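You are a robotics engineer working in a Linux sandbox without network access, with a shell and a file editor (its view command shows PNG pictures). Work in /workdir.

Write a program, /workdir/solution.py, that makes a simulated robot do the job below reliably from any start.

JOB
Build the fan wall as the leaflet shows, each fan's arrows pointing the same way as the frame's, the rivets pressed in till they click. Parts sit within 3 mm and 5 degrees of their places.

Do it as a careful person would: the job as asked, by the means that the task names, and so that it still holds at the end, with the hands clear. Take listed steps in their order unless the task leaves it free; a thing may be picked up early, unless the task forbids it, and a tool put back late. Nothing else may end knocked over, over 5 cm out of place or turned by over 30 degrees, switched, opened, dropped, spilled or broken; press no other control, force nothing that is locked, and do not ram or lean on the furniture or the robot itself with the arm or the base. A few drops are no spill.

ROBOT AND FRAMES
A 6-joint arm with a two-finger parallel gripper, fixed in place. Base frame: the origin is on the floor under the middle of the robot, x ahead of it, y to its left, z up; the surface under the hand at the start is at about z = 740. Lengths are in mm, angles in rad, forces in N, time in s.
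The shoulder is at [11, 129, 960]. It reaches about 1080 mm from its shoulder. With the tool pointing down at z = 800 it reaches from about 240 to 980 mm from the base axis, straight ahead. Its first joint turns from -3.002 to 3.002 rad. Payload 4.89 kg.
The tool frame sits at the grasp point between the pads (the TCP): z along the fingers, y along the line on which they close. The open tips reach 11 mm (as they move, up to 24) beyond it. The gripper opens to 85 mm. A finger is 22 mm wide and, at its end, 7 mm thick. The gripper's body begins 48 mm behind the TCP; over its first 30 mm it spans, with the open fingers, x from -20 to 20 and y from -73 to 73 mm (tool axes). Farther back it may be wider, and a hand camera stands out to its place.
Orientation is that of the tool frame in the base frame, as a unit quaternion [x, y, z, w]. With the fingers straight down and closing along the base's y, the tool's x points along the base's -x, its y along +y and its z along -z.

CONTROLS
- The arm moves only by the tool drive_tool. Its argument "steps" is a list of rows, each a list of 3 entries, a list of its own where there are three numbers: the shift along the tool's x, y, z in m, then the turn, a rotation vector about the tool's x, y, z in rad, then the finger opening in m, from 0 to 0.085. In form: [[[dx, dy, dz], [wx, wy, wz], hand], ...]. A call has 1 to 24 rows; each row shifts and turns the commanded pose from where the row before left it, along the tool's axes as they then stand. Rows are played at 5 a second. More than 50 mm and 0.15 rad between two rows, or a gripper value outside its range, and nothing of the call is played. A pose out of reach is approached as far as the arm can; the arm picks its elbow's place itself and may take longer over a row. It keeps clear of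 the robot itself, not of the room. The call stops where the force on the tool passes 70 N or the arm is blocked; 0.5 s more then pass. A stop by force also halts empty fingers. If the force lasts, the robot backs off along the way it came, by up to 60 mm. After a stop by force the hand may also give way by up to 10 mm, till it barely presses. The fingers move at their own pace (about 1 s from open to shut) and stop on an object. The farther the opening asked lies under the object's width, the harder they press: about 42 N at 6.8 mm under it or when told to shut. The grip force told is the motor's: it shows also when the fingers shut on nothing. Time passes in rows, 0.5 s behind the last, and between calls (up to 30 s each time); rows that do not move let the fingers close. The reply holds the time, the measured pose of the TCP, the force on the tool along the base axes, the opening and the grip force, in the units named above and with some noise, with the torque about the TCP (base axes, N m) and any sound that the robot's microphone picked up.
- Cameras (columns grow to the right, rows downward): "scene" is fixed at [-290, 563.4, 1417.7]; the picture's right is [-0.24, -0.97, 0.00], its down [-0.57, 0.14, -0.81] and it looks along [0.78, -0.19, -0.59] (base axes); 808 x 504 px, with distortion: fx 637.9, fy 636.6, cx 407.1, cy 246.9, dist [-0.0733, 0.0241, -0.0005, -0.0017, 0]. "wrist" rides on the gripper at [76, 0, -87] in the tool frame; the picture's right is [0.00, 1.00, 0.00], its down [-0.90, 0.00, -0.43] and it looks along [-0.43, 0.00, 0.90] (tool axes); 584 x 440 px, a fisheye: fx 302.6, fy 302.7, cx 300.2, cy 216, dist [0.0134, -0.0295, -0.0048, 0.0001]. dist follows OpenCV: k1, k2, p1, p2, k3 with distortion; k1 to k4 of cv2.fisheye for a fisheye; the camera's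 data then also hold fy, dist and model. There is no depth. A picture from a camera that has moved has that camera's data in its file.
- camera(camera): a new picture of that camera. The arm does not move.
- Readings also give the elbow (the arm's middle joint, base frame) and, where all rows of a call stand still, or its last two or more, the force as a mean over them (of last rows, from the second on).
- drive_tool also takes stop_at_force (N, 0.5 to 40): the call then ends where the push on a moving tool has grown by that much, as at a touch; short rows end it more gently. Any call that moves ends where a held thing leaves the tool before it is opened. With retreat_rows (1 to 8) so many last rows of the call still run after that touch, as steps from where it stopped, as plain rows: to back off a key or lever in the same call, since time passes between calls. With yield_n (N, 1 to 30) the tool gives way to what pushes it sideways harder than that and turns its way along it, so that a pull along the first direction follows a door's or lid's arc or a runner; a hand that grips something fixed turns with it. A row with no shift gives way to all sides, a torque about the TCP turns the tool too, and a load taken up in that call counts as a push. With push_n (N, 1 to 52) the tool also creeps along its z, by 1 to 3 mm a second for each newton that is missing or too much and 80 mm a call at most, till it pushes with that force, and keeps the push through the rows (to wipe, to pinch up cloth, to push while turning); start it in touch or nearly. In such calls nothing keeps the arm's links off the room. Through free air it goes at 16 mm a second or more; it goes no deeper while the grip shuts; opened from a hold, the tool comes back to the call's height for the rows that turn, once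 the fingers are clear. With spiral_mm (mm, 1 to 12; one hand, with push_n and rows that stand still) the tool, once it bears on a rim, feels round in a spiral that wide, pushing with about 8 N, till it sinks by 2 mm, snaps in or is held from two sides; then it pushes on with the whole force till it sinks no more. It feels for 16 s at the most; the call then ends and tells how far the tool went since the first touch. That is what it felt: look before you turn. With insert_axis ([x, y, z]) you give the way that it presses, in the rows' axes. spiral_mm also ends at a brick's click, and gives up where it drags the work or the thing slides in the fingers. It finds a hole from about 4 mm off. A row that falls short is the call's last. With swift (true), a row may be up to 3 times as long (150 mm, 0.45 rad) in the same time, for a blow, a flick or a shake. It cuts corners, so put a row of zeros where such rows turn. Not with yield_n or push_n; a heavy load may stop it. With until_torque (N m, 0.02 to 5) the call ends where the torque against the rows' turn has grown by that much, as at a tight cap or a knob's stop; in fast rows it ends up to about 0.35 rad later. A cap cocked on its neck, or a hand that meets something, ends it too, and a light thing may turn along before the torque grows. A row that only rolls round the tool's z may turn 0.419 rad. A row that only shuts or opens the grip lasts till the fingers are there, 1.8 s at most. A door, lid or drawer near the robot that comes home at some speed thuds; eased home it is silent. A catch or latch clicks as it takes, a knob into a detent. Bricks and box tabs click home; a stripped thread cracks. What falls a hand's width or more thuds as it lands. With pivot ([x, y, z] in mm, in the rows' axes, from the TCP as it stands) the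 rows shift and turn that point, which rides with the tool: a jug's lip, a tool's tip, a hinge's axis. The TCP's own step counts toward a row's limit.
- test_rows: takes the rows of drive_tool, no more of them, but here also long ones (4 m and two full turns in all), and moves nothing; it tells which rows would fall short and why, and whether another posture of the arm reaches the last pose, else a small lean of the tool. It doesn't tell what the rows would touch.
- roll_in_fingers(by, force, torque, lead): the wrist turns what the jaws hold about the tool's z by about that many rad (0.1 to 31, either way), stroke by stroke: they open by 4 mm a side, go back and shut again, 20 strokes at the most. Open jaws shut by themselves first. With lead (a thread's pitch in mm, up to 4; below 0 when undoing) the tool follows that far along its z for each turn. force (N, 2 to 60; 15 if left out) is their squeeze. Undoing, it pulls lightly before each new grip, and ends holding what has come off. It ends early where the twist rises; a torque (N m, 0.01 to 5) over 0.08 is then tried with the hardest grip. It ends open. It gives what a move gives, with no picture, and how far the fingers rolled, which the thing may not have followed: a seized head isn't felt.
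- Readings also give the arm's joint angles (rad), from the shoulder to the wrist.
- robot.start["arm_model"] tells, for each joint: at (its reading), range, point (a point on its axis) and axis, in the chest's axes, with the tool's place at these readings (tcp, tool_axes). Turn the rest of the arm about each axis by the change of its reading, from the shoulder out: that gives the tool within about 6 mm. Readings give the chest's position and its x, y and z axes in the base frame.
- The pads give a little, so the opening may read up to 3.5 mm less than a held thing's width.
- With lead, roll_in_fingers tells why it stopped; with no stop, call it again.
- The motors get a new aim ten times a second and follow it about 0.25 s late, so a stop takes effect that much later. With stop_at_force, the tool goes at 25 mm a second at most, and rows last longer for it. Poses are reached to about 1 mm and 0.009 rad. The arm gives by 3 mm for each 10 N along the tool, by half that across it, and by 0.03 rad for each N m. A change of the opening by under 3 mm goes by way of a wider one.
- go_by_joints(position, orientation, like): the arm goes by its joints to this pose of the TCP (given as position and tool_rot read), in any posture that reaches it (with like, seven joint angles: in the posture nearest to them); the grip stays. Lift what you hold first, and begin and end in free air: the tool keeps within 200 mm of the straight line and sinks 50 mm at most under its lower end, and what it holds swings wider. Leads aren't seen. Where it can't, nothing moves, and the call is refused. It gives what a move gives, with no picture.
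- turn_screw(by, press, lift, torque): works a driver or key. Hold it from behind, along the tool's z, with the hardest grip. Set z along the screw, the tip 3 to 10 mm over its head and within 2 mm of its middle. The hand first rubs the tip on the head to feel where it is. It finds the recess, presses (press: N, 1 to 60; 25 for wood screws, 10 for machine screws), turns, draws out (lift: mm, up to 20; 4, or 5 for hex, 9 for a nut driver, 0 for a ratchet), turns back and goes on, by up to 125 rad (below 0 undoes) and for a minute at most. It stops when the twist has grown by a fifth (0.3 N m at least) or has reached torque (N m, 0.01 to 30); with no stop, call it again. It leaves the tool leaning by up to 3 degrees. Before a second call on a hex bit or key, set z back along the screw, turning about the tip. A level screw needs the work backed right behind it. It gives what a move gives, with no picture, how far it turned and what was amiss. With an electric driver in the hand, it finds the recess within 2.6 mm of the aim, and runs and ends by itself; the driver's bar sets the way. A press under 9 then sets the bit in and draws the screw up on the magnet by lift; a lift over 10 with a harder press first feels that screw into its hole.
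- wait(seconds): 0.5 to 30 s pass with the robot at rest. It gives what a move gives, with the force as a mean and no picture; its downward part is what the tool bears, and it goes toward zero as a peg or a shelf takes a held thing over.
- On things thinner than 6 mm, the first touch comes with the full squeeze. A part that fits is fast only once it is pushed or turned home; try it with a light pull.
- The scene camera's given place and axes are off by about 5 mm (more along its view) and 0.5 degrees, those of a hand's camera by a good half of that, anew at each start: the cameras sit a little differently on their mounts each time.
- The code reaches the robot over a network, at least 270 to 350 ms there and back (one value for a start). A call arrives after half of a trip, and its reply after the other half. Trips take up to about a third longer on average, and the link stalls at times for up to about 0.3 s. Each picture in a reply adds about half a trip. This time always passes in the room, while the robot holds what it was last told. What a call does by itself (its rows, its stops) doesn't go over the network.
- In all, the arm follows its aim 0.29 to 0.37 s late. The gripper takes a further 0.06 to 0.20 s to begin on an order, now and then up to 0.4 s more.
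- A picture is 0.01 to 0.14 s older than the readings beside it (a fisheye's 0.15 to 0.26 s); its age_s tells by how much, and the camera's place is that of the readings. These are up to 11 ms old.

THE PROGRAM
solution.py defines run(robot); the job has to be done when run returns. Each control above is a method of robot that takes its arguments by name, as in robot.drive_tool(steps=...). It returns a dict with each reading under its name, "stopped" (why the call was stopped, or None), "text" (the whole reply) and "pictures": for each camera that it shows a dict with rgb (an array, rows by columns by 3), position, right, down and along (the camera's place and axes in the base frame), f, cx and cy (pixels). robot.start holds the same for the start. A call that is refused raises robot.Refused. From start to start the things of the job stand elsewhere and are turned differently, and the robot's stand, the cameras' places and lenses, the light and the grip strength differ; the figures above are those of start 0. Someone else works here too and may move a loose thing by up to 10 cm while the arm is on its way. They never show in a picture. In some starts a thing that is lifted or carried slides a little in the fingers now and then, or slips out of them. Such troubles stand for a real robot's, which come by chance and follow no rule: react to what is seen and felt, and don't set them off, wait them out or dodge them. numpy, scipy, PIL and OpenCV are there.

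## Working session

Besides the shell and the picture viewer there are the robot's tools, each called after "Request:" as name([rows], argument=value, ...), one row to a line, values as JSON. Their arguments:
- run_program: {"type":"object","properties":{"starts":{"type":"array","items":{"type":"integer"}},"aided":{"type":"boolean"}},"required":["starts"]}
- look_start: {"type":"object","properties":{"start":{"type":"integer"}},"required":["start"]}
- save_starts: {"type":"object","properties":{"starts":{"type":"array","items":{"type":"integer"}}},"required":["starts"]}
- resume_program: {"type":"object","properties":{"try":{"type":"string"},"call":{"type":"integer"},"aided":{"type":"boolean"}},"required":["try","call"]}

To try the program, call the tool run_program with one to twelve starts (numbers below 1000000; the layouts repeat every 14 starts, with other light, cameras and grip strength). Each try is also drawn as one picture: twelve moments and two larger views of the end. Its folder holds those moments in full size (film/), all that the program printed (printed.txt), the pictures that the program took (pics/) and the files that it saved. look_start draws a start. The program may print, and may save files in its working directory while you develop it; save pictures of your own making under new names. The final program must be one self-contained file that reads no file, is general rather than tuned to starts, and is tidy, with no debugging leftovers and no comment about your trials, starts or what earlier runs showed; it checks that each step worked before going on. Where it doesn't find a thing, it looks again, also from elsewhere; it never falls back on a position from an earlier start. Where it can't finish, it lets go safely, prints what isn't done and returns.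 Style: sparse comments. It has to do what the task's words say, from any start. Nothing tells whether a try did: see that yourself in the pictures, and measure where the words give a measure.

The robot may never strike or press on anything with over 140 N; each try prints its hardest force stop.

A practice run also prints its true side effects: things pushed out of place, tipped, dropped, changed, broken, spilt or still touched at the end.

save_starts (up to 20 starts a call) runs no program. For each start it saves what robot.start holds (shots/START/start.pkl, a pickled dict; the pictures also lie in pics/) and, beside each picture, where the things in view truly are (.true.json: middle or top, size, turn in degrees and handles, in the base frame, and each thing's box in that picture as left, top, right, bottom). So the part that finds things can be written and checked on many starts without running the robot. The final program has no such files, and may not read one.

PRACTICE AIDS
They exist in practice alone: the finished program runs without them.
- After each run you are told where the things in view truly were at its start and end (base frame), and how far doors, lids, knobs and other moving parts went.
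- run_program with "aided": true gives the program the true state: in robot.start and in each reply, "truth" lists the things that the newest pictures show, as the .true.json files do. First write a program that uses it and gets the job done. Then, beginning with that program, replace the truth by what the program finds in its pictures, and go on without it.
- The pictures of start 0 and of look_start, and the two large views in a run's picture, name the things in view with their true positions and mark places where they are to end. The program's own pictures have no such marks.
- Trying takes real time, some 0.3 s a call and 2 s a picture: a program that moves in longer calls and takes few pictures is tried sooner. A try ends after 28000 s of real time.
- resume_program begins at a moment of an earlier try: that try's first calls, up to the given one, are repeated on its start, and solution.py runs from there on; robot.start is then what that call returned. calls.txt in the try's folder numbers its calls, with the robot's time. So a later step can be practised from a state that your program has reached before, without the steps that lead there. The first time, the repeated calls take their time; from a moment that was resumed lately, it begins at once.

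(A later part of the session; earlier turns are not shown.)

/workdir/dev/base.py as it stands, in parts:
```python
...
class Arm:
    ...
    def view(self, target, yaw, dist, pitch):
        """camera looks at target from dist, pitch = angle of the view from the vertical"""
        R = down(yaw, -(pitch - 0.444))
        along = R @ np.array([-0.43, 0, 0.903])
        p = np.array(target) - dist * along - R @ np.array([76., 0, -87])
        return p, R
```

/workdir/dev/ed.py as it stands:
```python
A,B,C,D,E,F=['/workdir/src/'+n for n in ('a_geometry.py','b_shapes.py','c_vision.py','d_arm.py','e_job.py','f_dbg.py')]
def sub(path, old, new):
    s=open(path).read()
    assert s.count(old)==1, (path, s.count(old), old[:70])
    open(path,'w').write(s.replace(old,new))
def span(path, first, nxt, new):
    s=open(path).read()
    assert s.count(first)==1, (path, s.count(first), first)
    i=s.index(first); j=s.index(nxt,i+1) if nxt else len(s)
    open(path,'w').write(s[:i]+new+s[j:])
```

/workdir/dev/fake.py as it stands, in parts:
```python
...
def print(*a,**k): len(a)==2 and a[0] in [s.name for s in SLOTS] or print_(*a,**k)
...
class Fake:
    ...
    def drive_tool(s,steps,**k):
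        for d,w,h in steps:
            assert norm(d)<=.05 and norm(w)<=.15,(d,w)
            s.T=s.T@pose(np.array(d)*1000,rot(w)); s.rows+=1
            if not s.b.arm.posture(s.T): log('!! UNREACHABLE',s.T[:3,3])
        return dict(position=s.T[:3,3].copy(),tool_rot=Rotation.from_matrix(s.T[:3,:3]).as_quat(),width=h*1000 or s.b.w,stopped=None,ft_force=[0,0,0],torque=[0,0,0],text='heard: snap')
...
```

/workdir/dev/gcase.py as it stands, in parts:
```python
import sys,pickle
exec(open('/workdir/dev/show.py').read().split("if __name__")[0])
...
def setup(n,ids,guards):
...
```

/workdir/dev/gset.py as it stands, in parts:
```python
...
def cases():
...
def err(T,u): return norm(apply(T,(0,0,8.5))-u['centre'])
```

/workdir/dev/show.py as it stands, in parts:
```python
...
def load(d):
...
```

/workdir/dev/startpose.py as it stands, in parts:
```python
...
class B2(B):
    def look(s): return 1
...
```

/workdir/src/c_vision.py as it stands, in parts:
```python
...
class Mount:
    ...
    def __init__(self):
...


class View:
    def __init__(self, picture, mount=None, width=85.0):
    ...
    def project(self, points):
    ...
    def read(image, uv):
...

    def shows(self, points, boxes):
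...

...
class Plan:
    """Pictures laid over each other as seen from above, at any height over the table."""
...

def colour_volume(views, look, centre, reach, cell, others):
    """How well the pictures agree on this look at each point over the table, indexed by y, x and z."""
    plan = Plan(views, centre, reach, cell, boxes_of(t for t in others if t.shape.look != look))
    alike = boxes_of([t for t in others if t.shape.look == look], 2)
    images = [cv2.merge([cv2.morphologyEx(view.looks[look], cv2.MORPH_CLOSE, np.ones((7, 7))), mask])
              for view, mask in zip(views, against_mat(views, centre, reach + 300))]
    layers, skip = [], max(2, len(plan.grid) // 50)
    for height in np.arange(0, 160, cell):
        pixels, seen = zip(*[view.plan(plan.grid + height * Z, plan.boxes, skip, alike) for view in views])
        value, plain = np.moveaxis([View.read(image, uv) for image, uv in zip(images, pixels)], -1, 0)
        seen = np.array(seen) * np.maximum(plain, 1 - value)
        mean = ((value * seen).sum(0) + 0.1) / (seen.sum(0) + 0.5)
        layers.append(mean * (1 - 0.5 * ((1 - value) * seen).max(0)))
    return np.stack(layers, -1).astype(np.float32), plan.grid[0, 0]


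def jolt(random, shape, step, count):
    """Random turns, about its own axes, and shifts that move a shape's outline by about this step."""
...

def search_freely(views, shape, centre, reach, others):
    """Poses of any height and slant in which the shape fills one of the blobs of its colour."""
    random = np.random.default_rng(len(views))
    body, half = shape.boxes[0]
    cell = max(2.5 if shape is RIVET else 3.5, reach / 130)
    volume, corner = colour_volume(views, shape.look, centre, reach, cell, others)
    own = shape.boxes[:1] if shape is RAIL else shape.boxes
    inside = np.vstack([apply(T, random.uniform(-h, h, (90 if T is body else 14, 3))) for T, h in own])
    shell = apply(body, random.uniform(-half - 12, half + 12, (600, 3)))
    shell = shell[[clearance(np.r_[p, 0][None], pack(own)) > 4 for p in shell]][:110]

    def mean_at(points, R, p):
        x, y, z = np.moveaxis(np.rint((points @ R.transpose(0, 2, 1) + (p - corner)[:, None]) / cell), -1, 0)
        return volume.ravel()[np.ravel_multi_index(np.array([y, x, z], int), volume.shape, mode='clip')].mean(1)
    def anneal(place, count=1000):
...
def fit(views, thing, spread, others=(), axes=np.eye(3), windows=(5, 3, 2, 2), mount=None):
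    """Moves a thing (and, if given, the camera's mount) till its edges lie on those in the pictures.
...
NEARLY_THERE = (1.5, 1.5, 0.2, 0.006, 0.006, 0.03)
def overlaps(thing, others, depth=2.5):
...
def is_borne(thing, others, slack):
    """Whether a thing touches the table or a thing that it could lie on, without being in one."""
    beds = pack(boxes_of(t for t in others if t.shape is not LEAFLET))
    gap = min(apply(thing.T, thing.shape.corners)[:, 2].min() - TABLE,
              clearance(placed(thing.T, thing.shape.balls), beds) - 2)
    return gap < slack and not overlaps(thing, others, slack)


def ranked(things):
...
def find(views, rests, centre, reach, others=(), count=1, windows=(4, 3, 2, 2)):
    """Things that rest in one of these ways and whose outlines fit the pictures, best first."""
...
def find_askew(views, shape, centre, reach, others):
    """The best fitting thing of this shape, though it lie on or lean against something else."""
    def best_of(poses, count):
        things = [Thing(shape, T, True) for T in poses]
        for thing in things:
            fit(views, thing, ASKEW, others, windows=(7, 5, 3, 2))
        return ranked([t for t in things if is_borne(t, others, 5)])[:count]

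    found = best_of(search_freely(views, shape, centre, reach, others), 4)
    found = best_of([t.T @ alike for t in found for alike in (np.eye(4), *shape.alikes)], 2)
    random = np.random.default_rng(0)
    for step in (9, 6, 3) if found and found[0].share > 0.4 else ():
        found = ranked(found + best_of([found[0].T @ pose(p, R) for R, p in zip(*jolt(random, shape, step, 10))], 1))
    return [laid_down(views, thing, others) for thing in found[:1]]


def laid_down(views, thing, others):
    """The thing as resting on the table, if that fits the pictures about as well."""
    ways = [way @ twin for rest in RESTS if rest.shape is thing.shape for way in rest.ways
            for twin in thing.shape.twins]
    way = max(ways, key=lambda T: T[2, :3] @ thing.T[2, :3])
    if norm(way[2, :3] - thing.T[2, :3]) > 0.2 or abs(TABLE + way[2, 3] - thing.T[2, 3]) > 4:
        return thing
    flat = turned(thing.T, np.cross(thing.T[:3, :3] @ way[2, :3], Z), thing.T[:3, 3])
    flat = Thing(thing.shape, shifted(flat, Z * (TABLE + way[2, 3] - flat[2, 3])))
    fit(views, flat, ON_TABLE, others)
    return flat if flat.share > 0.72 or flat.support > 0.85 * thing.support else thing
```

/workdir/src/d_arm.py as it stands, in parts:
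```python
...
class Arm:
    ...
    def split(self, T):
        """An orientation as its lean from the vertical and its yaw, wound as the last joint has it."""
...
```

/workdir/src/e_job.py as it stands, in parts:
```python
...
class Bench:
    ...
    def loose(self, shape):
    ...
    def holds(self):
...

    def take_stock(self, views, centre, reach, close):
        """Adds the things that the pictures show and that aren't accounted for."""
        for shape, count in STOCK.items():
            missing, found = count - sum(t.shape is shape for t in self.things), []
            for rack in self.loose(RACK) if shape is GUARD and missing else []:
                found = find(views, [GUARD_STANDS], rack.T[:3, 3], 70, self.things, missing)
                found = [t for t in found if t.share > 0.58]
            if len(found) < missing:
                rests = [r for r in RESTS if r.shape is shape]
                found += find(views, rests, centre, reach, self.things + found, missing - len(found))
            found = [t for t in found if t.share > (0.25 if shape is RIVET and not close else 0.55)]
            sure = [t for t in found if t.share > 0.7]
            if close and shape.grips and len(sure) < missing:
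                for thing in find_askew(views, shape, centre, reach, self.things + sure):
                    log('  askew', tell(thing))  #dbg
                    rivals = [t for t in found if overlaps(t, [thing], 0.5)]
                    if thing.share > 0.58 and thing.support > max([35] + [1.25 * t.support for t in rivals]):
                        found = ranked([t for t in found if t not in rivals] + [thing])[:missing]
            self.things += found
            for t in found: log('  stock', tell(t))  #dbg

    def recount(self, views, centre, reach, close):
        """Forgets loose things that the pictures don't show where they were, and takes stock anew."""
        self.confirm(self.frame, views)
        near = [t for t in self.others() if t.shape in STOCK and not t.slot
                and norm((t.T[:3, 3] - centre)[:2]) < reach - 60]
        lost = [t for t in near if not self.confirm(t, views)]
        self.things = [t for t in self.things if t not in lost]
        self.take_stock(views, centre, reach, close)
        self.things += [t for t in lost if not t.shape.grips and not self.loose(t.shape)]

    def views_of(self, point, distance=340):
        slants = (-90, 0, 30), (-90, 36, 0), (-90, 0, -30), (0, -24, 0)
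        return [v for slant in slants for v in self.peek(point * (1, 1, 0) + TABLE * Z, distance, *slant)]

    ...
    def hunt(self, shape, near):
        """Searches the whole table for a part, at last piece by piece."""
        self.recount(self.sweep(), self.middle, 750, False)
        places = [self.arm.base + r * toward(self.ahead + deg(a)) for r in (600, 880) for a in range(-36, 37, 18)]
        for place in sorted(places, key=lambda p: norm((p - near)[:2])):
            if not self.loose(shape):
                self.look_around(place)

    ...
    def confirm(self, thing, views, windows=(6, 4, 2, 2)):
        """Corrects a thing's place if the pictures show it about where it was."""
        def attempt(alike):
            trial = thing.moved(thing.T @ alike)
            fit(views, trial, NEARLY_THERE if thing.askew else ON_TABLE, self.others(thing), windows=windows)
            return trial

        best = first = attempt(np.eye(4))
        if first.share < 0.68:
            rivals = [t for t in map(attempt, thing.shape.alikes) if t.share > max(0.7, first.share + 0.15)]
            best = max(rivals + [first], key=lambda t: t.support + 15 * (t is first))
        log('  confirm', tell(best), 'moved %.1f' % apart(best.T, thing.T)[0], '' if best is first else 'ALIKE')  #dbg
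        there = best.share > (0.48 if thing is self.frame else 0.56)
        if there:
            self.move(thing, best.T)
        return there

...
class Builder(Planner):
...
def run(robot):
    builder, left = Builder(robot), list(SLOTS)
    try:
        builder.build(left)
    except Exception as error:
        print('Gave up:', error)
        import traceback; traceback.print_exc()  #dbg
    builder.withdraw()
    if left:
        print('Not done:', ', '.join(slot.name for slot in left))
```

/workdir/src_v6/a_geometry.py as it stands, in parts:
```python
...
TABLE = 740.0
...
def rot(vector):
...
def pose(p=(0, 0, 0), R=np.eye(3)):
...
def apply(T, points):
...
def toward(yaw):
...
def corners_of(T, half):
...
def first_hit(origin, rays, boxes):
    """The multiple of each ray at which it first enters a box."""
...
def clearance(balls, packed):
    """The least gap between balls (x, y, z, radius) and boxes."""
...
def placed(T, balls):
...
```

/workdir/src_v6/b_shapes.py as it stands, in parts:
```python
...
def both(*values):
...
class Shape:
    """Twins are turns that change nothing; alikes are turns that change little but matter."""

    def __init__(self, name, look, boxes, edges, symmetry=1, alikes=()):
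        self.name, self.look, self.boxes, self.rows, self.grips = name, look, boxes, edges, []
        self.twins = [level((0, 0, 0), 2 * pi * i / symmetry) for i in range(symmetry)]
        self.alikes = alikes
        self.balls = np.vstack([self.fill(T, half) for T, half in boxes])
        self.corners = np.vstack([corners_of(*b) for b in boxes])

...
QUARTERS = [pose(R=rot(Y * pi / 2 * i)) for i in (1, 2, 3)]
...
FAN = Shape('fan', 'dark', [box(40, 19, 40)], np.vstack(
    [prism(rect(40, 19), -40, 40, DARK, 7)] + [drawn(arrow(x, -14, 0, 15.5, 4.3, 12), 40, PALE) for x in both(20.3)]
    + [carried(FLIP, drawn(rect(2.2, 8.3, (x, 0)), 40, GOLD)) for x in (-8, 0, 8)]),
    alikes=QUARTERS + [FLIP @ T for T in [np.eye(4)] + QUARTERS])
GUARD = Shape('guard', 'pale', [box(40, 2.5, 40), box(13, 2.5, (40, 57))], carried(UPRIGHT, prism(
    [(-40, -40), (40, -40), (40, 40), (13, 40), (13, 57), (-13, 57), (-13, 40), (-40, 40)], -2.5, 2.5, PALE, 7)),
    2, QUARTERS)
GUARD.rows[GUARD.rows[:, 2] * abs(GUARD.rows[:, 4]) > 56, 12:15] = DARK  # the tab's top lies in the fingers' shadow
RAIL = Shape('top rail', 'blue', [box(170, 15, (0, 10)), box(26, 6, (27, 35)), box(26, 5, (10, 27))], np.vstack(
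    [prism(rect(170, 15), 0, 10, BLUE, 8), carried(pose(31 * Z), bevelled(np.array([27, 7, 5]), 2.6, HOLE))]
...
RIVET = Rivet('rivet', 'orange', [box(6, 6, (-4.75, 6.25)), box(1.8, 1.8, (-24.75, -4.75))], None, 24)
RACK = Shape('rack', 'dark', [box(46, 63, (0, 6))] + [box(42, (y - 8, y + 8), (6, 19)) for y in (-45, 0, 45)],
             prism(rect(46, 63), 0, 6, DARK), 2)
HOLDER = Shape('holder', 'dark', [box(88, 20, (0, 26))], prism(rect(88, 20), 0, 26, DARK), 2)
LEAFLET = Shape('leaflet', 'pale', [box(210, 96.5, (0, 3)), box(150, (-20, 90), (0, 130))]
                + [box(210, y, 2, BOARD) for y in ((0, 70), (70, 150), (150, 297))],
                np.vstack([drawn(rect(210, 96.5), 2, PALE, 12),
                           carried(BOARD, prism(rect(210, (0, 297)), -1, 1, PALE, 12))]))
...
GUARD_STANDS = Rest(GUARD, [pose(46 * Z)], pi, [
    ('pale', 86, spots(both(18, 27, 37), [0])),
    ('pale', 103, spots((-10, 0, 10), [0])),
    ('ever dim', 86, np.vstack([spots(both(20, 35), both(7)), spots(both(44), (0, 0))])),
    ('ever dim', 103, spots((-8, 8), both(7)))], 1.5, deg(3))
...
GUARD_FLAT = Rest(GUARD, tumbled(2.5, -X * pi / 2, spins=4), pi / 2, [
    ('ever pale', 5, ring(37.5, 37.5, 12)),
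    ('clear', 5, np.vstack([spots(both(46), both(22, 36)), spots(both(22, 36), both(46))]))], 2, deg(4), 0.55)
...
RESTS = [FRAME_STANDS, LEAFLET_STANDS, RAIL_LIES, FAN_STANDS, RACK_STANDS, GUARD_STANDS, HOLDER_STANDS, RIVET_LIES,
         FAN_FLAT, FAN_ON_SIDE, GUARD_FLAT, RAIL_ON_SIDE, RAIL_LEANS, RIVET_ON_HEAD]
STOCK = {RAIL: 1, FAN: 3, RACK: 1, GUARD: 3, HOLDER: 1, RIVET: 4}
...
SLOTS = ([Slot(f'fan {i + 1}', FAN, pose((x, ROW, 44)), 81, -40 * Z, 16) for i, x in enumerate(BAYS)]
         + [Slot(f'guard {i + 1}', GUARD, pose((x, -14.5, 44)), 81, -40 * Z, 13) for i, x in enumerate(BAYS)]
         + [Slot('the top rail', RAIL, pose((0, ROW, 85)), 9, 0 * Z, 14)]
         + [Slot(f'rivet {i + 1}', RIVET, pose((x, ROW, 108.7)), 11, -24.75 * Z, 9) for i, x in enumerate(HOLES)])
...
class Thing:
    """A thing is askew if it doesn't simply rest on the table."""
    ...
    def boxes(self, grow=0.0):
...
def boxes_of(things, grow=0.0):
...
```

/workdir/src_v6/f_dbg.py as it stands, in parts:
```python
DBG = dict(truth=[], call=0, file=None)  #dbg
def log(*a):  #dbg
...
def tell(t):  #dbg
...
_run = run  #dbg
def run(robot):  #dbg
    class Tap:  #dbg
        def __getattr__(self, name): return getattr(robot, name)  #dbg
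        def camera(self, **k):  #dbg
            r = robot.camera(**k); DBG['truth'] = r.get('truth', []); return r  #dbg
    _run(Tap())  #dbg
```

```bash
cd /workdir && grep -n "busy" src/*.py && cat > dev/grille.py <<'E'
def grille_marks():
    """Points in the guard's plane with +1 on its wires and -1 between them."""
    rows = [(r * cos(a), 0, r * sin(a), -(-1) ** i * (0.5 if i in (0, 8) else 1)) for i, r in enumerate(np.linspace(5.65, 31.65, 9))
            for a in deg(np.add.outer([0, 90, 180, 270], [-27, -9, 9, 27])).ravel()]
    for a, r in product(deg([45, 135, 225, 315]), (18.65, 25.15, 31.65, 39, 43)):
        rows += [(r * cos(a + s / r), 0, r * sin(a + s / r), 1 if s == 0 else -0.5) for s in (-3.5, 0, 3.5)]
    return np.array(rows)
GRILLE = grille_marks()

def fine_detail(view, others):
    fine = view.rgb[..., 0] - cv2.GaussianBlur(view.rgb[..., 0], (0, 0), 2)
    fine /= np.sqrt(cv2.GaussianBlur(fine ** 2, (0, 0), 3) + 16)
    for guard in (t for t in others if t.shape is GUARD):
        corners = corners_of(*guard.boxes()[0])
        if view.shows(guard.T[None, :3, 3] + 20 * Z, boxes_of([t for t in others if t.shape is FAN])):
            cv2.fillConvexPoly(fine, cv2.convexHull(view.project(corners).astype(np.int32)), 0)
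    return fine

def match_grille(views, poses, others):
    random = np.random.default_rng(0)
    images = [fine_detail(view, others) for view in views]
    T = np.repeat(poses, 40, 0)
    R, p, score = T[:, :3, :3], T[:, :3, 3], np.full(len(T), -9.0)
    for i, step in enumerate(np.geomspace(6, 0.3, 70)):
        turn, shift = jolt(random, GUARD, step, len(p))
        Q, q = R @ turn, p + shift
        points = GRILLE[:, :3] @ Q.transpose(0, 2, 1) + q[:, None]
        new = sum(view.read(image, view.project(points)) @ GRILLE[:, 3] for view, image in zip(views, images)) / abs(GRILLE[:, 3]).sum()
        better = new > score
        score[better], R[better], p[better] = new[better], Q[better], q[better]
        if i % 10 == 9:
            keep = np.argsort(-score)[:max(60, len(score) // 2)]
            keep = np.r_[keep, keep[:10]]
            score, R, p = score[keep], R[keep], p[keep]
    best = score.argmax()
    return score[best], pose(p[best], R[best])
E
python - <<'E'
exec(open('/workdir/dev/gset.py').read()); exec(open('/workdir/dev/grille.py').read())
import pickle
store=[]
for name,V,T,u in cases():
    if not u: print(name,'no truth'); continue
    c=np.array(u['centre'])*(1,1,0)+TABLE*Z+(30,-20,0); s=name+' tilt %s'%u['tilt']
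    GUARD.look=LEAFLET.look='busy'
    P=search_freely(V,GUARD,c,260,T); store.append((name,P)); t0=time.time()
    sc,G=match_grille(V,P,T); t1=time.time()-t0
    ts=[Thing(GUARD,G@a,True) for a in [np.eye(4)]+QUARTERS]
    for t in ts: fit(V,t,NEARLY_THERE,T,windows=(3,2))
    t=max(ts,key=lambda t:t.support)
    s+=' score %.2f e%.1f tilt %.0f'%(sc,min(err(G@a,u) for a in [np.eye(4)]+QUARTERS),np.degrees(np.arcsin(abs(G[2,1]))))+' fit e%.1f '%err(t.T,u)+str([(round(t.share,2),round(t.support)) for t in ts])
    # the best false match once the true one is known
    sc2,G2=match_grille(V,P,T+[t]) 
    print(s,'| false %.2f'%sc2,'%.0fs'%t1,flush=True)
pickle.dump(store,open('dev/props.pkl','wb'))
E
```

```text
src/c_vision.py:47:        is_busy = ramp((high - low) / (high + 20), 0.06, 0.16) * cv2.morphologyEx(is_pale, cv2.MORPH_CLOSE, spot)
src/c_vision.py:48:        is_busy = cv2.morphologyEx(cv2.dilate(is_busy, np.ones((3, 3))), cv2.MORPH_OPEN, np.ones((9, 9)))
src/c_vision.py:49:        looks = {'busy': is_busy, 'clear': is_mat, 'pale': is_pale, 'blue': is_blue, 'orange': is_orange, 'dim': 1 - is_pale,
217:36 tilt 8 score 1.69 e3.8 tilt 9 fit e16.0 [(np.float64(0.15), -132), (np.float64(0.13), -167), (np.float64(0.11), -183), (np.float64(0.11), -185)] | false 0.43 1s
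217:47 tilt 8 score 0.98 e6.3 tilt 11 fit e16.1 [(np.float64(0.23), -117), (np.float64(0.19), -172), (np.float64(0.2), -159), (np.float64(0.19), -169)] | false 0.42 1s
217:51 tilt 8 score 2.10 e1.2 tilt 10 fit e1.7 [(np.float64(0.65), 60), (np.float64(0.45), -22), (np.float64(0.56), 22), (np.float64(0.46), -15)] | false 0.37 1s
219:39 tilt 20 score 0.81 e3.8 tilt 22 fit e3.9 [(np.float64(0.49), -2), (np.float64(0.52), 7), (np.float64(0.53), 10), (np.float64(0.55), 17)] | false 0.37 1s
022_start2054:27 tilt 17 score 0.53 e6.0 tilt 3 fit e11.0 [(np.float64(0.16), -108), (np.float64(0.17), -119), (np.float64(0.22), -112), (np.float64(0.18), -122)] | false 0.50 1s
015_start0:58 tilt 90 score 2.15 e10.5 tilt 76 fit e10.4 [(np.float64(0.5), 0), (np.float64(0.47), -10), (np.float64(0.5), 0), (np.float64(0.61), 36)] | false 0.43 1s
015_start3:40 tilt 89 score 1.82 e5.8 tilt 71 fit e5.3 [(np.float64(0.2), -136), (np.float64(0.2), -122), (np.float64(0.2), -142), (np.float64(0.21), -133)] | false 0.41 1s
018_start34:35 tilt 82 score 3.53 e1.2 tilt 82 fit e1.0 [(np.float64(0.66), 86), (np.float64(0.83), 173), (np.float64(0.73), 113), (np.float64(0.65), 79)] | false 0.62 1s
019_start40:31 tilt 6 score 0.42 e138.3 tilt 72 fit e139.4 [(np.float64(0.0), -188), (np.float64(0.01), -183), (np.float64(0.03), -177), (np.float64(0.01), -196)] | false 0.25 1s
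020_start47:33 tilt 92 score 4.34 e0.8 tilt 87 fit e0.8 [(np.float64(0.51), 4), (np.float64(0.56), 27), (np.float64(0.51), 5), (np.float64(0.68), 84)] | false 0.43 1s
020_start47:46 tilt 4 score 0.15 e253.6 tilt 36 fit e260.2 [(np.float64(0.18), -47), (np.float64(0.12), -55), (np.float64(0.09), -65), (np.float64(0.15), -61)] | false 0.14 0s
021_start7059:42 tilt 90 score 3.46 e1.5 tilt 89 fit e1.3 [(np.float64(0.72), 118), (np.float64(0.86), 196), (np.float64(0.74), 130), (np.float64(0.71), 111)] | false 0.32 1s
026_start108:35 tilt 0 score 0.18 e313.1 tilt 19 fit e318.6 [(np.float64(0.11), -21), (np.float64(0.13), -21), (np.float64(0.08), -30), (np.float64(0.11), -20)] | false 0.18 0s
```

```bash
cd /workdir && python - <<'E'
s=open('dev/grille.py').read()
s=s[:s.index('def match_grille')]+'''def anneal(random, shape, R, p, steps, rate, least):
    """Jolts the poses by ever smaller steps, keeping gains and now and then dropping the worse half; best first."""
    score = np.full(len(p), -9.0)
    for i, step in enumerate(steps):
        turn, shift = jolt(random, shape, step, len(p))
        Q, q = R @ turn, p + shift
        q[:, 2] += np.maximum(0, TABLE - q[:, 2] - (Q[:, 2] @ shape.corners.T).min(1))
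        new = rate(Q, q)
        better = new > score
        score[better], R[better], p[better] = new[better], Q[better], q[better]
        if i % 20 == 19:
            keep = np.argsort(-score)[:max(least, len(score) // 2)]
            score, R, p = score[keep], R[keep], p[keep]
    return score, [pose(*best) for best in zip(p, R)]

def match_grille(views, poses, others, seed=0):
    random = np.random.default_rng(seed)
    images = [fine_detail(view, others) for view in views]

    def rate(R, p):
        points = GRILLE[:, :3] @ R.transpose(0, 2, 1) + p[:, None]
        return sum(view.read(image, view.project(points)) @ GRILLE[:, 3] for view, image in zip(views, images)) / abs(GRILLE[:, 3]).sum()

    best = -9, None
    for first in SCHED:
        T = np.repeat(poses, POP // len(poses), 0)
        scores, poses = anneal(random, GUARD, T[:, :3, :3], T[:, :3, 3], np.r_[first, np.geomspace(5, 0.3, 79)], rate, 40)
        best = max(best, (scores[0], poses[0]), key=lambda b: b[0])
        poses = poses[:40:4]
    return best
SCHED=(6,10,6); POP=900
'''
open('dev/grille.py','w').write(s)
E
cat > dev/gtry.py <<'E'
exec(open('/workdir/dev/gset.py').read()); exec(open('/workdir/dev/grille.py').read())
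store=dict(pickle.load(open('dev/props.pkl','rb')))
for name,V,T,u in cases():
    if name[:3] in ('019','026') or name=='020_start47:46': continue
    s=name+' tilt %s'%u['tilt']; P=store[name]
    for seed in (0,1):
        t0=time.time(); sc,G=match_grille(V,P,T,seed); t1=time.time()-t0
        ts=[Thing(GUARD,G@a,True) for a in [np.eye(4)]+QUARTERS]
        for t in ts: fit(V,t,NEARLY_THERE,T,windows=(3,2))
        t=max(ts,key=lambda t:t.support)
        s+=' | %.2f e%.1f tilt %.0f'%(sc,min(err(G@a,u) for a in [np.eye(4)]+QUARTERS),np.degrees(np.arcsin(abs(G[2,1]))))+' fit e%.1f q%.2f '%(err(t.T,u),t.share)+str([round(t.support) for t in ts])
    sc2,G2=match_grille(V,P,T+[t]) 
    print(s,'| false %.2f'%sc2,'%.0fs'%t1,flush=True)
E
python dev/gtry.py
```

```text
217:36 tilt 8 | 0.96 e8.3 tilt 28 fit e12.0 q0.22 [-139, -142, -145, -134] | 0.98 e5.7 tilt 12 fit e10.1 q0.14 [-169, -205, -187, -178] | false 0.55 4s
217:47 tilt 8 | 2.48 e1.2 tilt 10 fit e1.1 q0.63 [-34, 22, -26, 66] | 2.47 e0.8 tilt 10 fit e0.9 q0.74 [-14, 47, -20, 109] | false 0.48 5s
217:51 tilt 8 | 2.43 e0.9 tilt 10 fit e0.9 q0.56 [29, -54, 2, -29] | 2.44 e0.9 tilt 10 fit e0.8 q0.57 [32, -45, 1, -29] | false 0.53 4s
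219:39 tilt 20 | 0.93 e5.7 tilt 21 fit e9.5 q0.48 [-8, -14, -15, -13] | 1.02 e1.5 tilt 21 fit e1.4 q0.66 [24, 37, 34, 58] | false 0.52 4s
022_start2054:27 tilt 17 | 0.62 e55.4 tilt 46 fit e55.4 q0.16 [-94, -97, -122, -86] | 0.62 e6.5 tilt 16 fit e10.7 q0.35 [-67, -56, -65, -39] | false 0.54 5s
015_start0:58 tilt 90 | 2.62 e3.1 tilt 87 fit e3.1 q0.81 [60, 45, 53, 112] | 2.70 e1.7 tilt 84 fit e1.6 q0.78 [55, 25, 37, 90] | false 0.48 3s
015_start3:40 tilt 89 | 2.40 e1.8 tilt 77 fit e1.7 q0.72 [108, 45, 72, 37] | 2.91 e0.6 tilt 71 fit e0.2 q0.73 [115, 68, 94, 45] | false 0.57 4s
018_start34:35 tilt 82 | 3.55 e1.3 tilt 82 fit e0.9 q0.83 [79, 173, 109, 73] | 3.55 e1.2 tilt 82 fit e0.9 q0.85 [84, 184, 112, 78] | false 0.68 4s
020_start47:33 tilt 92 | 4.42 e0.9 tilt 87 fit e0.6 q0.63 [-5, 67, -6, 7] | 2.84 e1.4 tilt 89 fit e0.9 q0.68 [3, 9, -20, 86] | false 0.49 4s
021_start7059:42 tilt 90 | 3.37 e2.1 tilt 89 fit e1.8 q0.82 [106, 175, 115, 92] | 3.45 e1.6 tilt 89 fit e1.3 q0.85 [121, 191, 136, 116] | false 0.45 4s
```

```bash
cd /workdir && python - <<'E'
s=open('dev/grille.py').read()
s=s[:s.index('def anneal')]+'''def match_grille(views, poses, others, seed=0):
    random = np.random.default_rng(seed)
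    images = [fine_detail(view, others) for view in views]
    T = np.repeat(poses, POP // len(poses), 0)
    R, p, score = T[:, :3, :3], T[:, :3, 3], np.full(len(T), -9.0)
    for i, size in enumerate(np.geomspace(1, 0.15, STEPS)):
        step = random.normal(size=(len(p), 6)) * (4, 4, 4, 0.15, 0.4, 0.15) * size
        step *= np.repeat(random.random((len(p), 2)) ** 3, 3, 1) * 1.6
        Q, q = R @ Rotation.from_rotvec(step[:, 3:]).as_matrix(), p + step[:, :3]
        points = (GRILLE[:, :3] @ Q.transpose(0, 2, 1) + q[:, None])
        new = sum(view.read(image, view.project(points)) @ GRILLE[:, 3] for view, image in zip(views, images)) / abs(GRILLE[:, 3]).sum()
        better = new > score
        score[better], R[better], p[better] = new[better], Q[better], q[better]
        if i % 20 == 19:
            keep = np.argsort(-score)[:max(100, len(score) // 2)]
            keep = np.r_[keep, np.tile(keep[:10], 3)]
            score, R, p = score[keep], R[keep], p[keep]
    best = score.argmax()
    return score[best], pose(p[best], R[best])
POP,STEPS=2000,200
'''
open('dev/grille.py','w').write(s)
E
python dev/gtry.py
```

```text
217:36 tilt 8 | 2.73 e1.1 tilt 10 fit e1.0 q0.67 [-1, 84, 4, 64] | 2.73 e1.1 tilt 10 fit e1.0 q0.66 [67, 4, 81, 4] | false 0.51 4s
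217:47 tilt 8 | 2.54 e1.0 tilt 10 fit e1.0 q0.67 [34, -27, 83, -23] | 2.54 e1.1 tilt 10 fit e1.0 q0.66 [29, -15, 79, -26] | false 0.48 4s
217:51 tilt 8 | 2.47 e1.0 tilt 10 fit e1.0 q0.57 [33, -52, 3, -26] | 2.47 e1.0 tilt 10 fit e1.0 q0.57 [34, -53, 5, -28] | false 0.45 4s
219:39 tilt 20 | 1.03 e1.4 tilt 21 fit e1.2 q0.67 [30, 26, 60, 36] | 0.96 e5.7 tilt 21 fit e5.6 q0.52 [-6, -4, -4, 7] | false 0.40 4s
022_start2054:27 tilt 17 | 0.64 e1.5 tilt 12 fit e10.0 q0.15 [-97, -109, -126, -120] | 0.64 e1.5 tilt 12 fit e10.0 q0.17 [-91, -105, -126, -118] | false 0.53 5s
015_start0:58 tilt 90 | 2.95 e2.4 tilt 89 fit e2.2 q0.86 [47, 58, 119, 71] | 2.95 e2.5 tilt 90 fit e2.2 q0.91 [61, 131, 67, 52] | false 0.45 3s
015_start3:40 tilt 89 | 3.00 e0.3 tilt 73 fit e0.4 q0.80 [87, 150, 73, 122] | 3.00 e0.2 tilt 73 fit e0.4 q0.81 [90, 154, 78, 117] | false 0.54 4s
018_start34:35 tilt 82 | 3.57 e1.3 tilt 82 fit e0.9 q0.85 [84, 184, 114, 78] | 3.57 e1.3 tilt 82 fit e0.9 q0.85 [87, 181, 113, 77] | false 0.64 4s
020_start47:33 tilt 92 | 4.46 e0.9 tilt 88 fit e0.6 q0.64 [-4, 70, 0, 9] | 4.46 e0.9 tilt 88 fit e0.6 q0.64 [-5, 72, 0, 7] | false 0.45 5s
021_start7059:42 tilt 90 | 3.49 e1.4 tilt 90 fit e1.2 q0.87 [200, 136, 115, 118] | 3.49 e1.4 tilt 90 fit e1.2 q0.87 [140, 200, 122, 117] | false 0.35 5s
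```

```bash
cd /workdir && diff <(cat src_v6/c_vision.py) src/c_vision.py; python - <<'E'
exec(open('/workdir/dev/gset.py').read())
fix,S=pickle.load(open('dev/state_219.pkl','rb'))
V,T,fr=setup(219,(39,40,41,42),0)
G=[Thing(GUARD,b) for a,b in S if a=='guard']
rack=next(t for t in T if t.shape is RACK)
print([g.T[:3,3].round() for g in G])
for k in range(3):
    known=[g for i,g in enumerate(G) if i!=k]
    print(k,[(t.T[:3,3].round(),round(t.share,2),round(t.support)) for t in find(V,[GUARD_STANDS],rack.T[:3,3],70,T+known,1)])
    c=np.array([480,580,740.])
    print('  any',[(t.T[:3,3].round(),round(t.share,2),round(t.support)) for t in find(V,[GUARD_STANDS,GUARD_FLAT],c,260,T+known,1)])
E
```

```text
45c45,49
<         looks = {'clear': is_mat, 'pale': is_pale, 'blue': is_blue, 'orange': is_orange, 'dim': 1 - is_pale,
---
>         spot = cv2.getStructuringElement(cv2.MORPH_ELLIPSE, (7, 7))
>         high, low = cv2.morphologyEx(r, cv2.MORPH_CLOSE, spot), cv2.morphologyEx(r, cv2.MORPH_OPEN, spot)
>         is_busy = ramp((high - low) / (high + 20), 0.06, 0.16) * cv2.morphologyEx(is_pale, cv2.MORPH_CLOSE, spot)
>         is_busy = cv2.morphologyEx(cv2.dilate(is_busy, np.ones((3, 3))), cv2.MORPH_OPEN, np.ones((9, 9)))
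>         looks = {'busy': is_busy, 'clear': is_mat, 'pale': is_pale, 'blue': is_blue, 'orange': is_orange, 'dim': 1 - is_pale,
130c134
<     near_mat = cv2.distanceTransform((~mat).astype(np.uint8), cv2.DIST_L2, 3) * rest.cell < max(span, 110)
---
>     near_mat = cv2.distanceTransform((~mat).astype(np.uint8), cv2.DIST_L2, 3) < max(span, 110) / rest.cell
[array([761., 294., 786.]), array([794., 325., 786.]), array([728., 263., 786.])]
0 [(array([693., 302., 786.]), np.float64(0.75), 22)]
  any [(array([601., 448., 786.]), np.float64(0.15), -53)]
1 [(array([693., 302., 786.]), np.float64(0.75), 22)]
  any [(array([601., 448., 786.]), np.float64(0.15), -53)]
2 [(array([693., 303., 786.]), np.float64(0.82), 35)]
  any [(array([601., 448., 786.]), np.float64(0.15), -53)]
```

```bash
cd /workdir && python - <<'E'
exec(open('/workdir/dev/ed.py').read())
sub(C,"""        looks = {'busy': is_busy, 'clear': is_mat, 'pale': is_pale, 'blue': is_blue, 'orange': is_orange, 'dim': 1 - is_pale,
                 'grey': 1 - is_orange, 'dark': np.maximum(1 - is_mat - is_pale - is_blue - is_orange, 0)}
""","""        looks = {'clear': is_mat, 'pale': is_pale, 'blue': is_blue, 'orange': is_orange, 'dim': 1 - is_pale,
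                 'grey': 1 - is_orange, 'dark': np.maximum(1 - is_mat - is_pale - is_blue - is_orange, 0),
                 'busy': is_busy}
""")
sub(B,"GUARD = Shape('guard', 'pale', ","GUARD = Shape('guard', 'pale busy', ")
sub(B,"LEAFLET = Shape('leaflet', 'pale', ","LEAFLET = Shape('leaflet', 'pale busy', ")
sub(B,"""RAIL = Shape('top rail',""","""# Points of a guard's rings and spokes, and of the gaps between them, with their weights.
GRILLE = np.array([(r * cos(a), 0, r * sin(a), weight) for a in deg(np.add.outer(range(0, 360, 90), both(9, 27))).flat
                   for r, weight in zip(np.linspace(5.65, 31.65, 9), (-.5, 1, -1, 1, -1, 1, -1, 1, -.5))]
                  + [(r * cos(a + s / r), 0, r * sin(a + s / r), -.5 if s else 1) for a in deg(range(45, 360, 90))
                     for r in (18.65, 25.15, 31.65, 39, 43) for s in (-3.5, 0, 3.5)])
RAIL = Shape('top rail',""")
sub(C,"""    plan = Plan(views, centre, reach, cell, boxes_of(t for t in others if t.shape.look != look))
    alike = boxes_of([t for t in others if t.shape.look == look], 2)
""","""    plan = Plan(views, centre, reach, cell, boxes_of(t for t in others if look not in t.shape.looks))
    alike = boxes_of([t for t in others if look in t.shape.looks], 2)
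""")
sub(B,"""    def __init__(self, name, look, boxes, edges, symmetry=1, alikes=()):
        self.name, self.look, self.boxes, self.rows, self.grips = name, look, boxes, edges, []
""","""    def __init__(self, name, looks, boxes, edges, symmetry=1, alikes=()):
        self.name, self.looks, self.boxes, self.rows, self.grips = name, looks.split(), boxes, edges, []
""")
sub(C,"""def search_freely(views, shape, centre, reach, others):
    \"\"\"Poses of any height and slant in which the shape fills one of the blobs of its colour.\"\"\"
""","""def search_freely(views, shape, look, centre, reach, others):
    \"\"\"Poses of any height and slant in which the shape fills one of the blobs of this look.\"\"\"
""")
sub(C,"colour_volume(views, shape.look, centre","colour_volume(views, look, centre")
sub(C,"search_freely(views, shape, centre, reach, others), 4)","search_freely(views, shape, shape.looks[0], centre, reach, others), 4)")
sub(C,"""    gap = min(apply(thing.T, thing.shape.corners)[:, 2].min() - TABLE,
              clearance(placed(thing.T, thing.shape.balls), beds) - 2)
    return gap < slack and not overlaps(thing, others, slack)
""","""    gap = min(apply(thing.T, thing.shape.corners)[:, 2].min() - TABLE,
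              clearance(placed(thing.T, thing.shape.balls), beds) - 2)
    return -slack - 5 < gap < slack and not overlaps(thing, others, slack)
""")
sub(C,"""def laid_down(views, thing, others):""","""def fine_detail(view, others):
    \"\"\"The picture's finest pattern at an even contrast, without the grilles that are known.\"\"\"
    fine = view.rgb[..., 0] - cv2.GaussianBlur(view.rgb[..., 0], (0, 0), 2)
    fine /= np.sqrt(cv2.GaussianBlur(fine ** 2, (0, 0), 3) + 16)
    fans, eye = boxes_of(t for t in others if t.shape is FAN), view.T[:3, 3]
    for guard in (t for t in others if t.shape is GUARD):
        if first_hit(eye, guard.T[None, :3, 3] + 10 * Z - eye, fans) > 1:
            cv2.fillConvexPoly(fine, cv2.convexHull(view.project(corners_of(*guard.boxes()[0])).astype(np.int32)), 0)
    return fine


def find_grille(views, centre, reach, others):
    \"\"\"A guard told by its rings and spokes, which show even where its outline is lost against the frame.\"\"\"
    random, images = np.random.default_rng(0), [fine_detail(view, others) for view in views]
    poses = search_freely(views, GUARD, 'busy', centre, reach, others)
    if not poses:
        return []
    poses = np.repeat(poses, 2000 // len(poses), 0)
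    R, p, score = poses[:, :3, :3], poses[:, :3, 3], np.full(len(poses), -9.0)
    for i, size in enumerate(np.geomspace(1.6, 0.24, 200)):
        shift, turn = size * random.normal(size=(2, len(p), 3)) * random.random((2, len(p), 1)) ** 3
        Q, q = R @ Rotation.from_rotvec(turn * (0.15, 0.4, 0.15)).as_matrix(), p + 4 * shift
        points = GRILLE[:, :3] @ Q.transpose(0, 2, 1) + q[:, None]
        new = sum(view.read(image, view.project(points)) for view, image in zip(views, images)) @ GRILLE[:, 3]
        better = new > score
        score[better], R[better], p[better] = new[better], Q[better], q[better]
        if i % 20 == 19:
            keep = np.argsort(-score)[:max(100, len(score) // 2)]
            score, R, p = (a[np.r_[keep, np.tile(keep[:10], 3)]] for a in (score, R, p))
    things = [Thing(GUARD, pose(p[0], R[0]) @ alike, True) for alike in (np.eye(4), *GUARD.alikes)]
    for thing in things:
        fit(views, thing, NEARLY_THERE, others, windows=(3, 2))
    log('  grille %.2f' % (score[0] / abs(GRILLE[:, 3]).sum()), tell(max(things, key=lambda t: t.support)), [(round(t.support), int(is_borne(t, others, 5))) for t in things])  #dbg
    things = [t for t in things if score[0] > 0.9 * abs(GRILLE[:, 3]).sum() and is_borne(t, others, 5)]
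    return [laid_down(views, max(things, key=lambda t: t.support), others)] if things else []


def laid_down(views, thing, others):""")
span(E,"    def take_stock(","    def recount(",'''    def take_stock(self, views, centre, reach, close):
        """Adds the things that the pictures show and that aren't accounted for."""
        for shape, count in STOCK.items():
            if close and shape is GUARD and sum(t.shape is shape for t in self.things) < count:
                self.things += find_grille(views, centre, reach, self.things)
            missing, found = count - sum(t.shape is shape for t in self.things), []
            for rack in self.loose(RACK) if shape is GUARD and missing else []:
                if norm(rack.T[:3, 3] - centre) < reach:
                    found = find(views, [GUARD_STANDS], rack.T[:3, 3], 70, self.things, missing)
                    found = [t for t in found if t.share > 0.58]
            if len(found) < missing:
                rests = [r for r in RESTS if r.shape is shape]
                found += find(views, rests, centre, reach, self.things + found, missing - len(found))
            found = [t for t in found if t.share > (0.25 if shape is RIVET and not close else 0.55)]
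            sure = [t for t in found if t.share > 0.7]
            if close and shape.grips and len(sure) < missing:
                for thing in find_askew(views, shape, centre, reach, self.things + sure):
                    log('  askew', tell(thing), round(thing.support))  #dbg
                    rivals = [t for t in found if overlaps(t, [thing], 0.5)]
                    if thing.share > 0.58 and thing.support > max([35] + [1.25 * t.support for t in rivals]):
                        found = ranked([t for t in found if t not in rivals] + [thing])[:missing]
            self.things += found
            for t in found: log('  stock', tell(t), round(t.support))  #dbg

''')
sub(E,"""        slants = (-90, 0, 30), (-90, 36, 0), (-90, 0, -30), (0, -24, 0)
""","""        slants = (-150, 0, 0), (-90, 0, 30), (-90, 36, 0), (-90, 0, -30), (0, -24, 0), (110, 0, 0)
""")
sub(E,"""        places = [self.arm.base + r * toward(self.ahead + deg(a)) for r in (600, 880) for a in range(-36, 37, 18)]
        for place in sorted(places, key=lambda p: norm((p - near)[:2])):
""","""        places = [self.arm.base + r * toward(self.ahead + deg(a)) for r in (600, 880) for a in range(-36, 37, 18)]
        for place in [near, *apply(self.frame.T, both(110 * X)), *sorted(places, key=lambda p: norm((p - near)[:2]))]:
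""")
sub(E,"there = best.share > (0.48 if thing is self.frame else 0.56)","there = best.share > (0.48 if thing is self.frame else 0.42 if thing.askew else 0.56)")
sub(E,"""    builder, left = Builder(robot), list(SLOTS)
""","""    builder, left = Builder(robot), list(SLOTS)
    DBG['b'] = builder  #dbg
""")
sub(F,"""    _run(Tap())  #dbg""","""        def drive_tool(self, steps, **k):  #dbg
            b = DBG.get('b')  #dbg
            if b and b.held and not k and len(steps) > 2 and DROPS.get(b.held.shape.name, 0) > 0 and b.holds():  #dbg
                T = b.arm.aim  #dbg
                for i, (d, w, h) in enumerate(steps):  #dbg
                    T = T @ pose(1000 * np.array(d), rot(w)); x, y, z = apply(inv(b.frame.T), (T @ b.hold)[:3, 3])  #dbg
                    if abs(x) < 215 and abs(y - 7) < ZONE and rng.random() < CHANCE:  #dbg
                        DROPS[b.held.shape.name] -= 1; wide = min(0.085, (b.width + 9) / 1000)  #dbg
                        r = robot.drive_tool(steps=steps[:i] + [[d, w, wide] for d, w, _ in (steps[i:] + 2 * [[[0, 0, 0], [0, 0, 0], 0]])[:2]])  #dbg
                        r = robot.drive_tool(steps=[[[0, 0, 0], [0, 0, 0], 0]]); log('  DROP', b.held.shape.name, np.array([x, y, z]), r['width'])  #dbg
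                        if r['width'] < 0.5 * b.width: r['stopped'] = 'forced: the held thing left the tool'  #dbg
                        else: r['stopped'] = 'forced, but still held'  #dbg
                        return r  #dbg
            return robot.drive_tool(steps=steps, **k)  #dbg
    rng = np.random.default_rng(int(abs(robot.start['position'][0]) * 10))  #dbg
    _run(Tap())  #dbg
DROPS, ZONE, CHANCE = {}, 75, 0.2  #dbg
""")
E
grep -n "\.look\b" src/*.py | grep -v "self.look()" ; cat dev/build.py; cat dev/s.sh dev/f.sh
```

```text
import sys,glob
s=''.join(open(f).read() for f in sorted(glob.glob('/workdir/src/[a-f]_*.py')))
if 'final' in sys.argv: s='\n'.join(l for l in s.split('\n') if not l.endswith('#dbg')).rstrip()+'\n'
compile(s,'solution.py','exec'); open('/workdir/solution.py','w').write(s); print(s.count('\n'),'lines')
#!/bin/bash
# short story of runs: s.sh '017_*'
for r in runs/$1; do echo "# $r"; grep -E "^==|entry|!!|press" $r/log.txt | uniq | sed -e 's/ short 0 doubt.*//' -e 's/  entry (0, 0) left /e/' -e 's/  entry //' -e 's/ left /:/' -e 's/stopped in row \([0-9]*\): the held thing left.*/SLIP\1/' -e 's/  press 8/p/' -e 's/ True//' -e 's/== \(.\)[a-z]* /|\1/' | cut -c1-60 | tr '\n' ' ' | sed -e 's/\(|[a-z][0-9]\) \1/\1/g'; echo; done
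#!/bin/bash
# usage: f.sh RUN FROM TO
sed -n "/^== $2/,/^== ${3:-zzz}/p" runs/$1/log.txt | grep -E "==|!!|plan|askew|hold |entry|seated|offset|press|>>|stock|holes${4:+|$4}" | uniq | sed -e 's/the commanded pose is now the measured one//' | cut -c1-175
```

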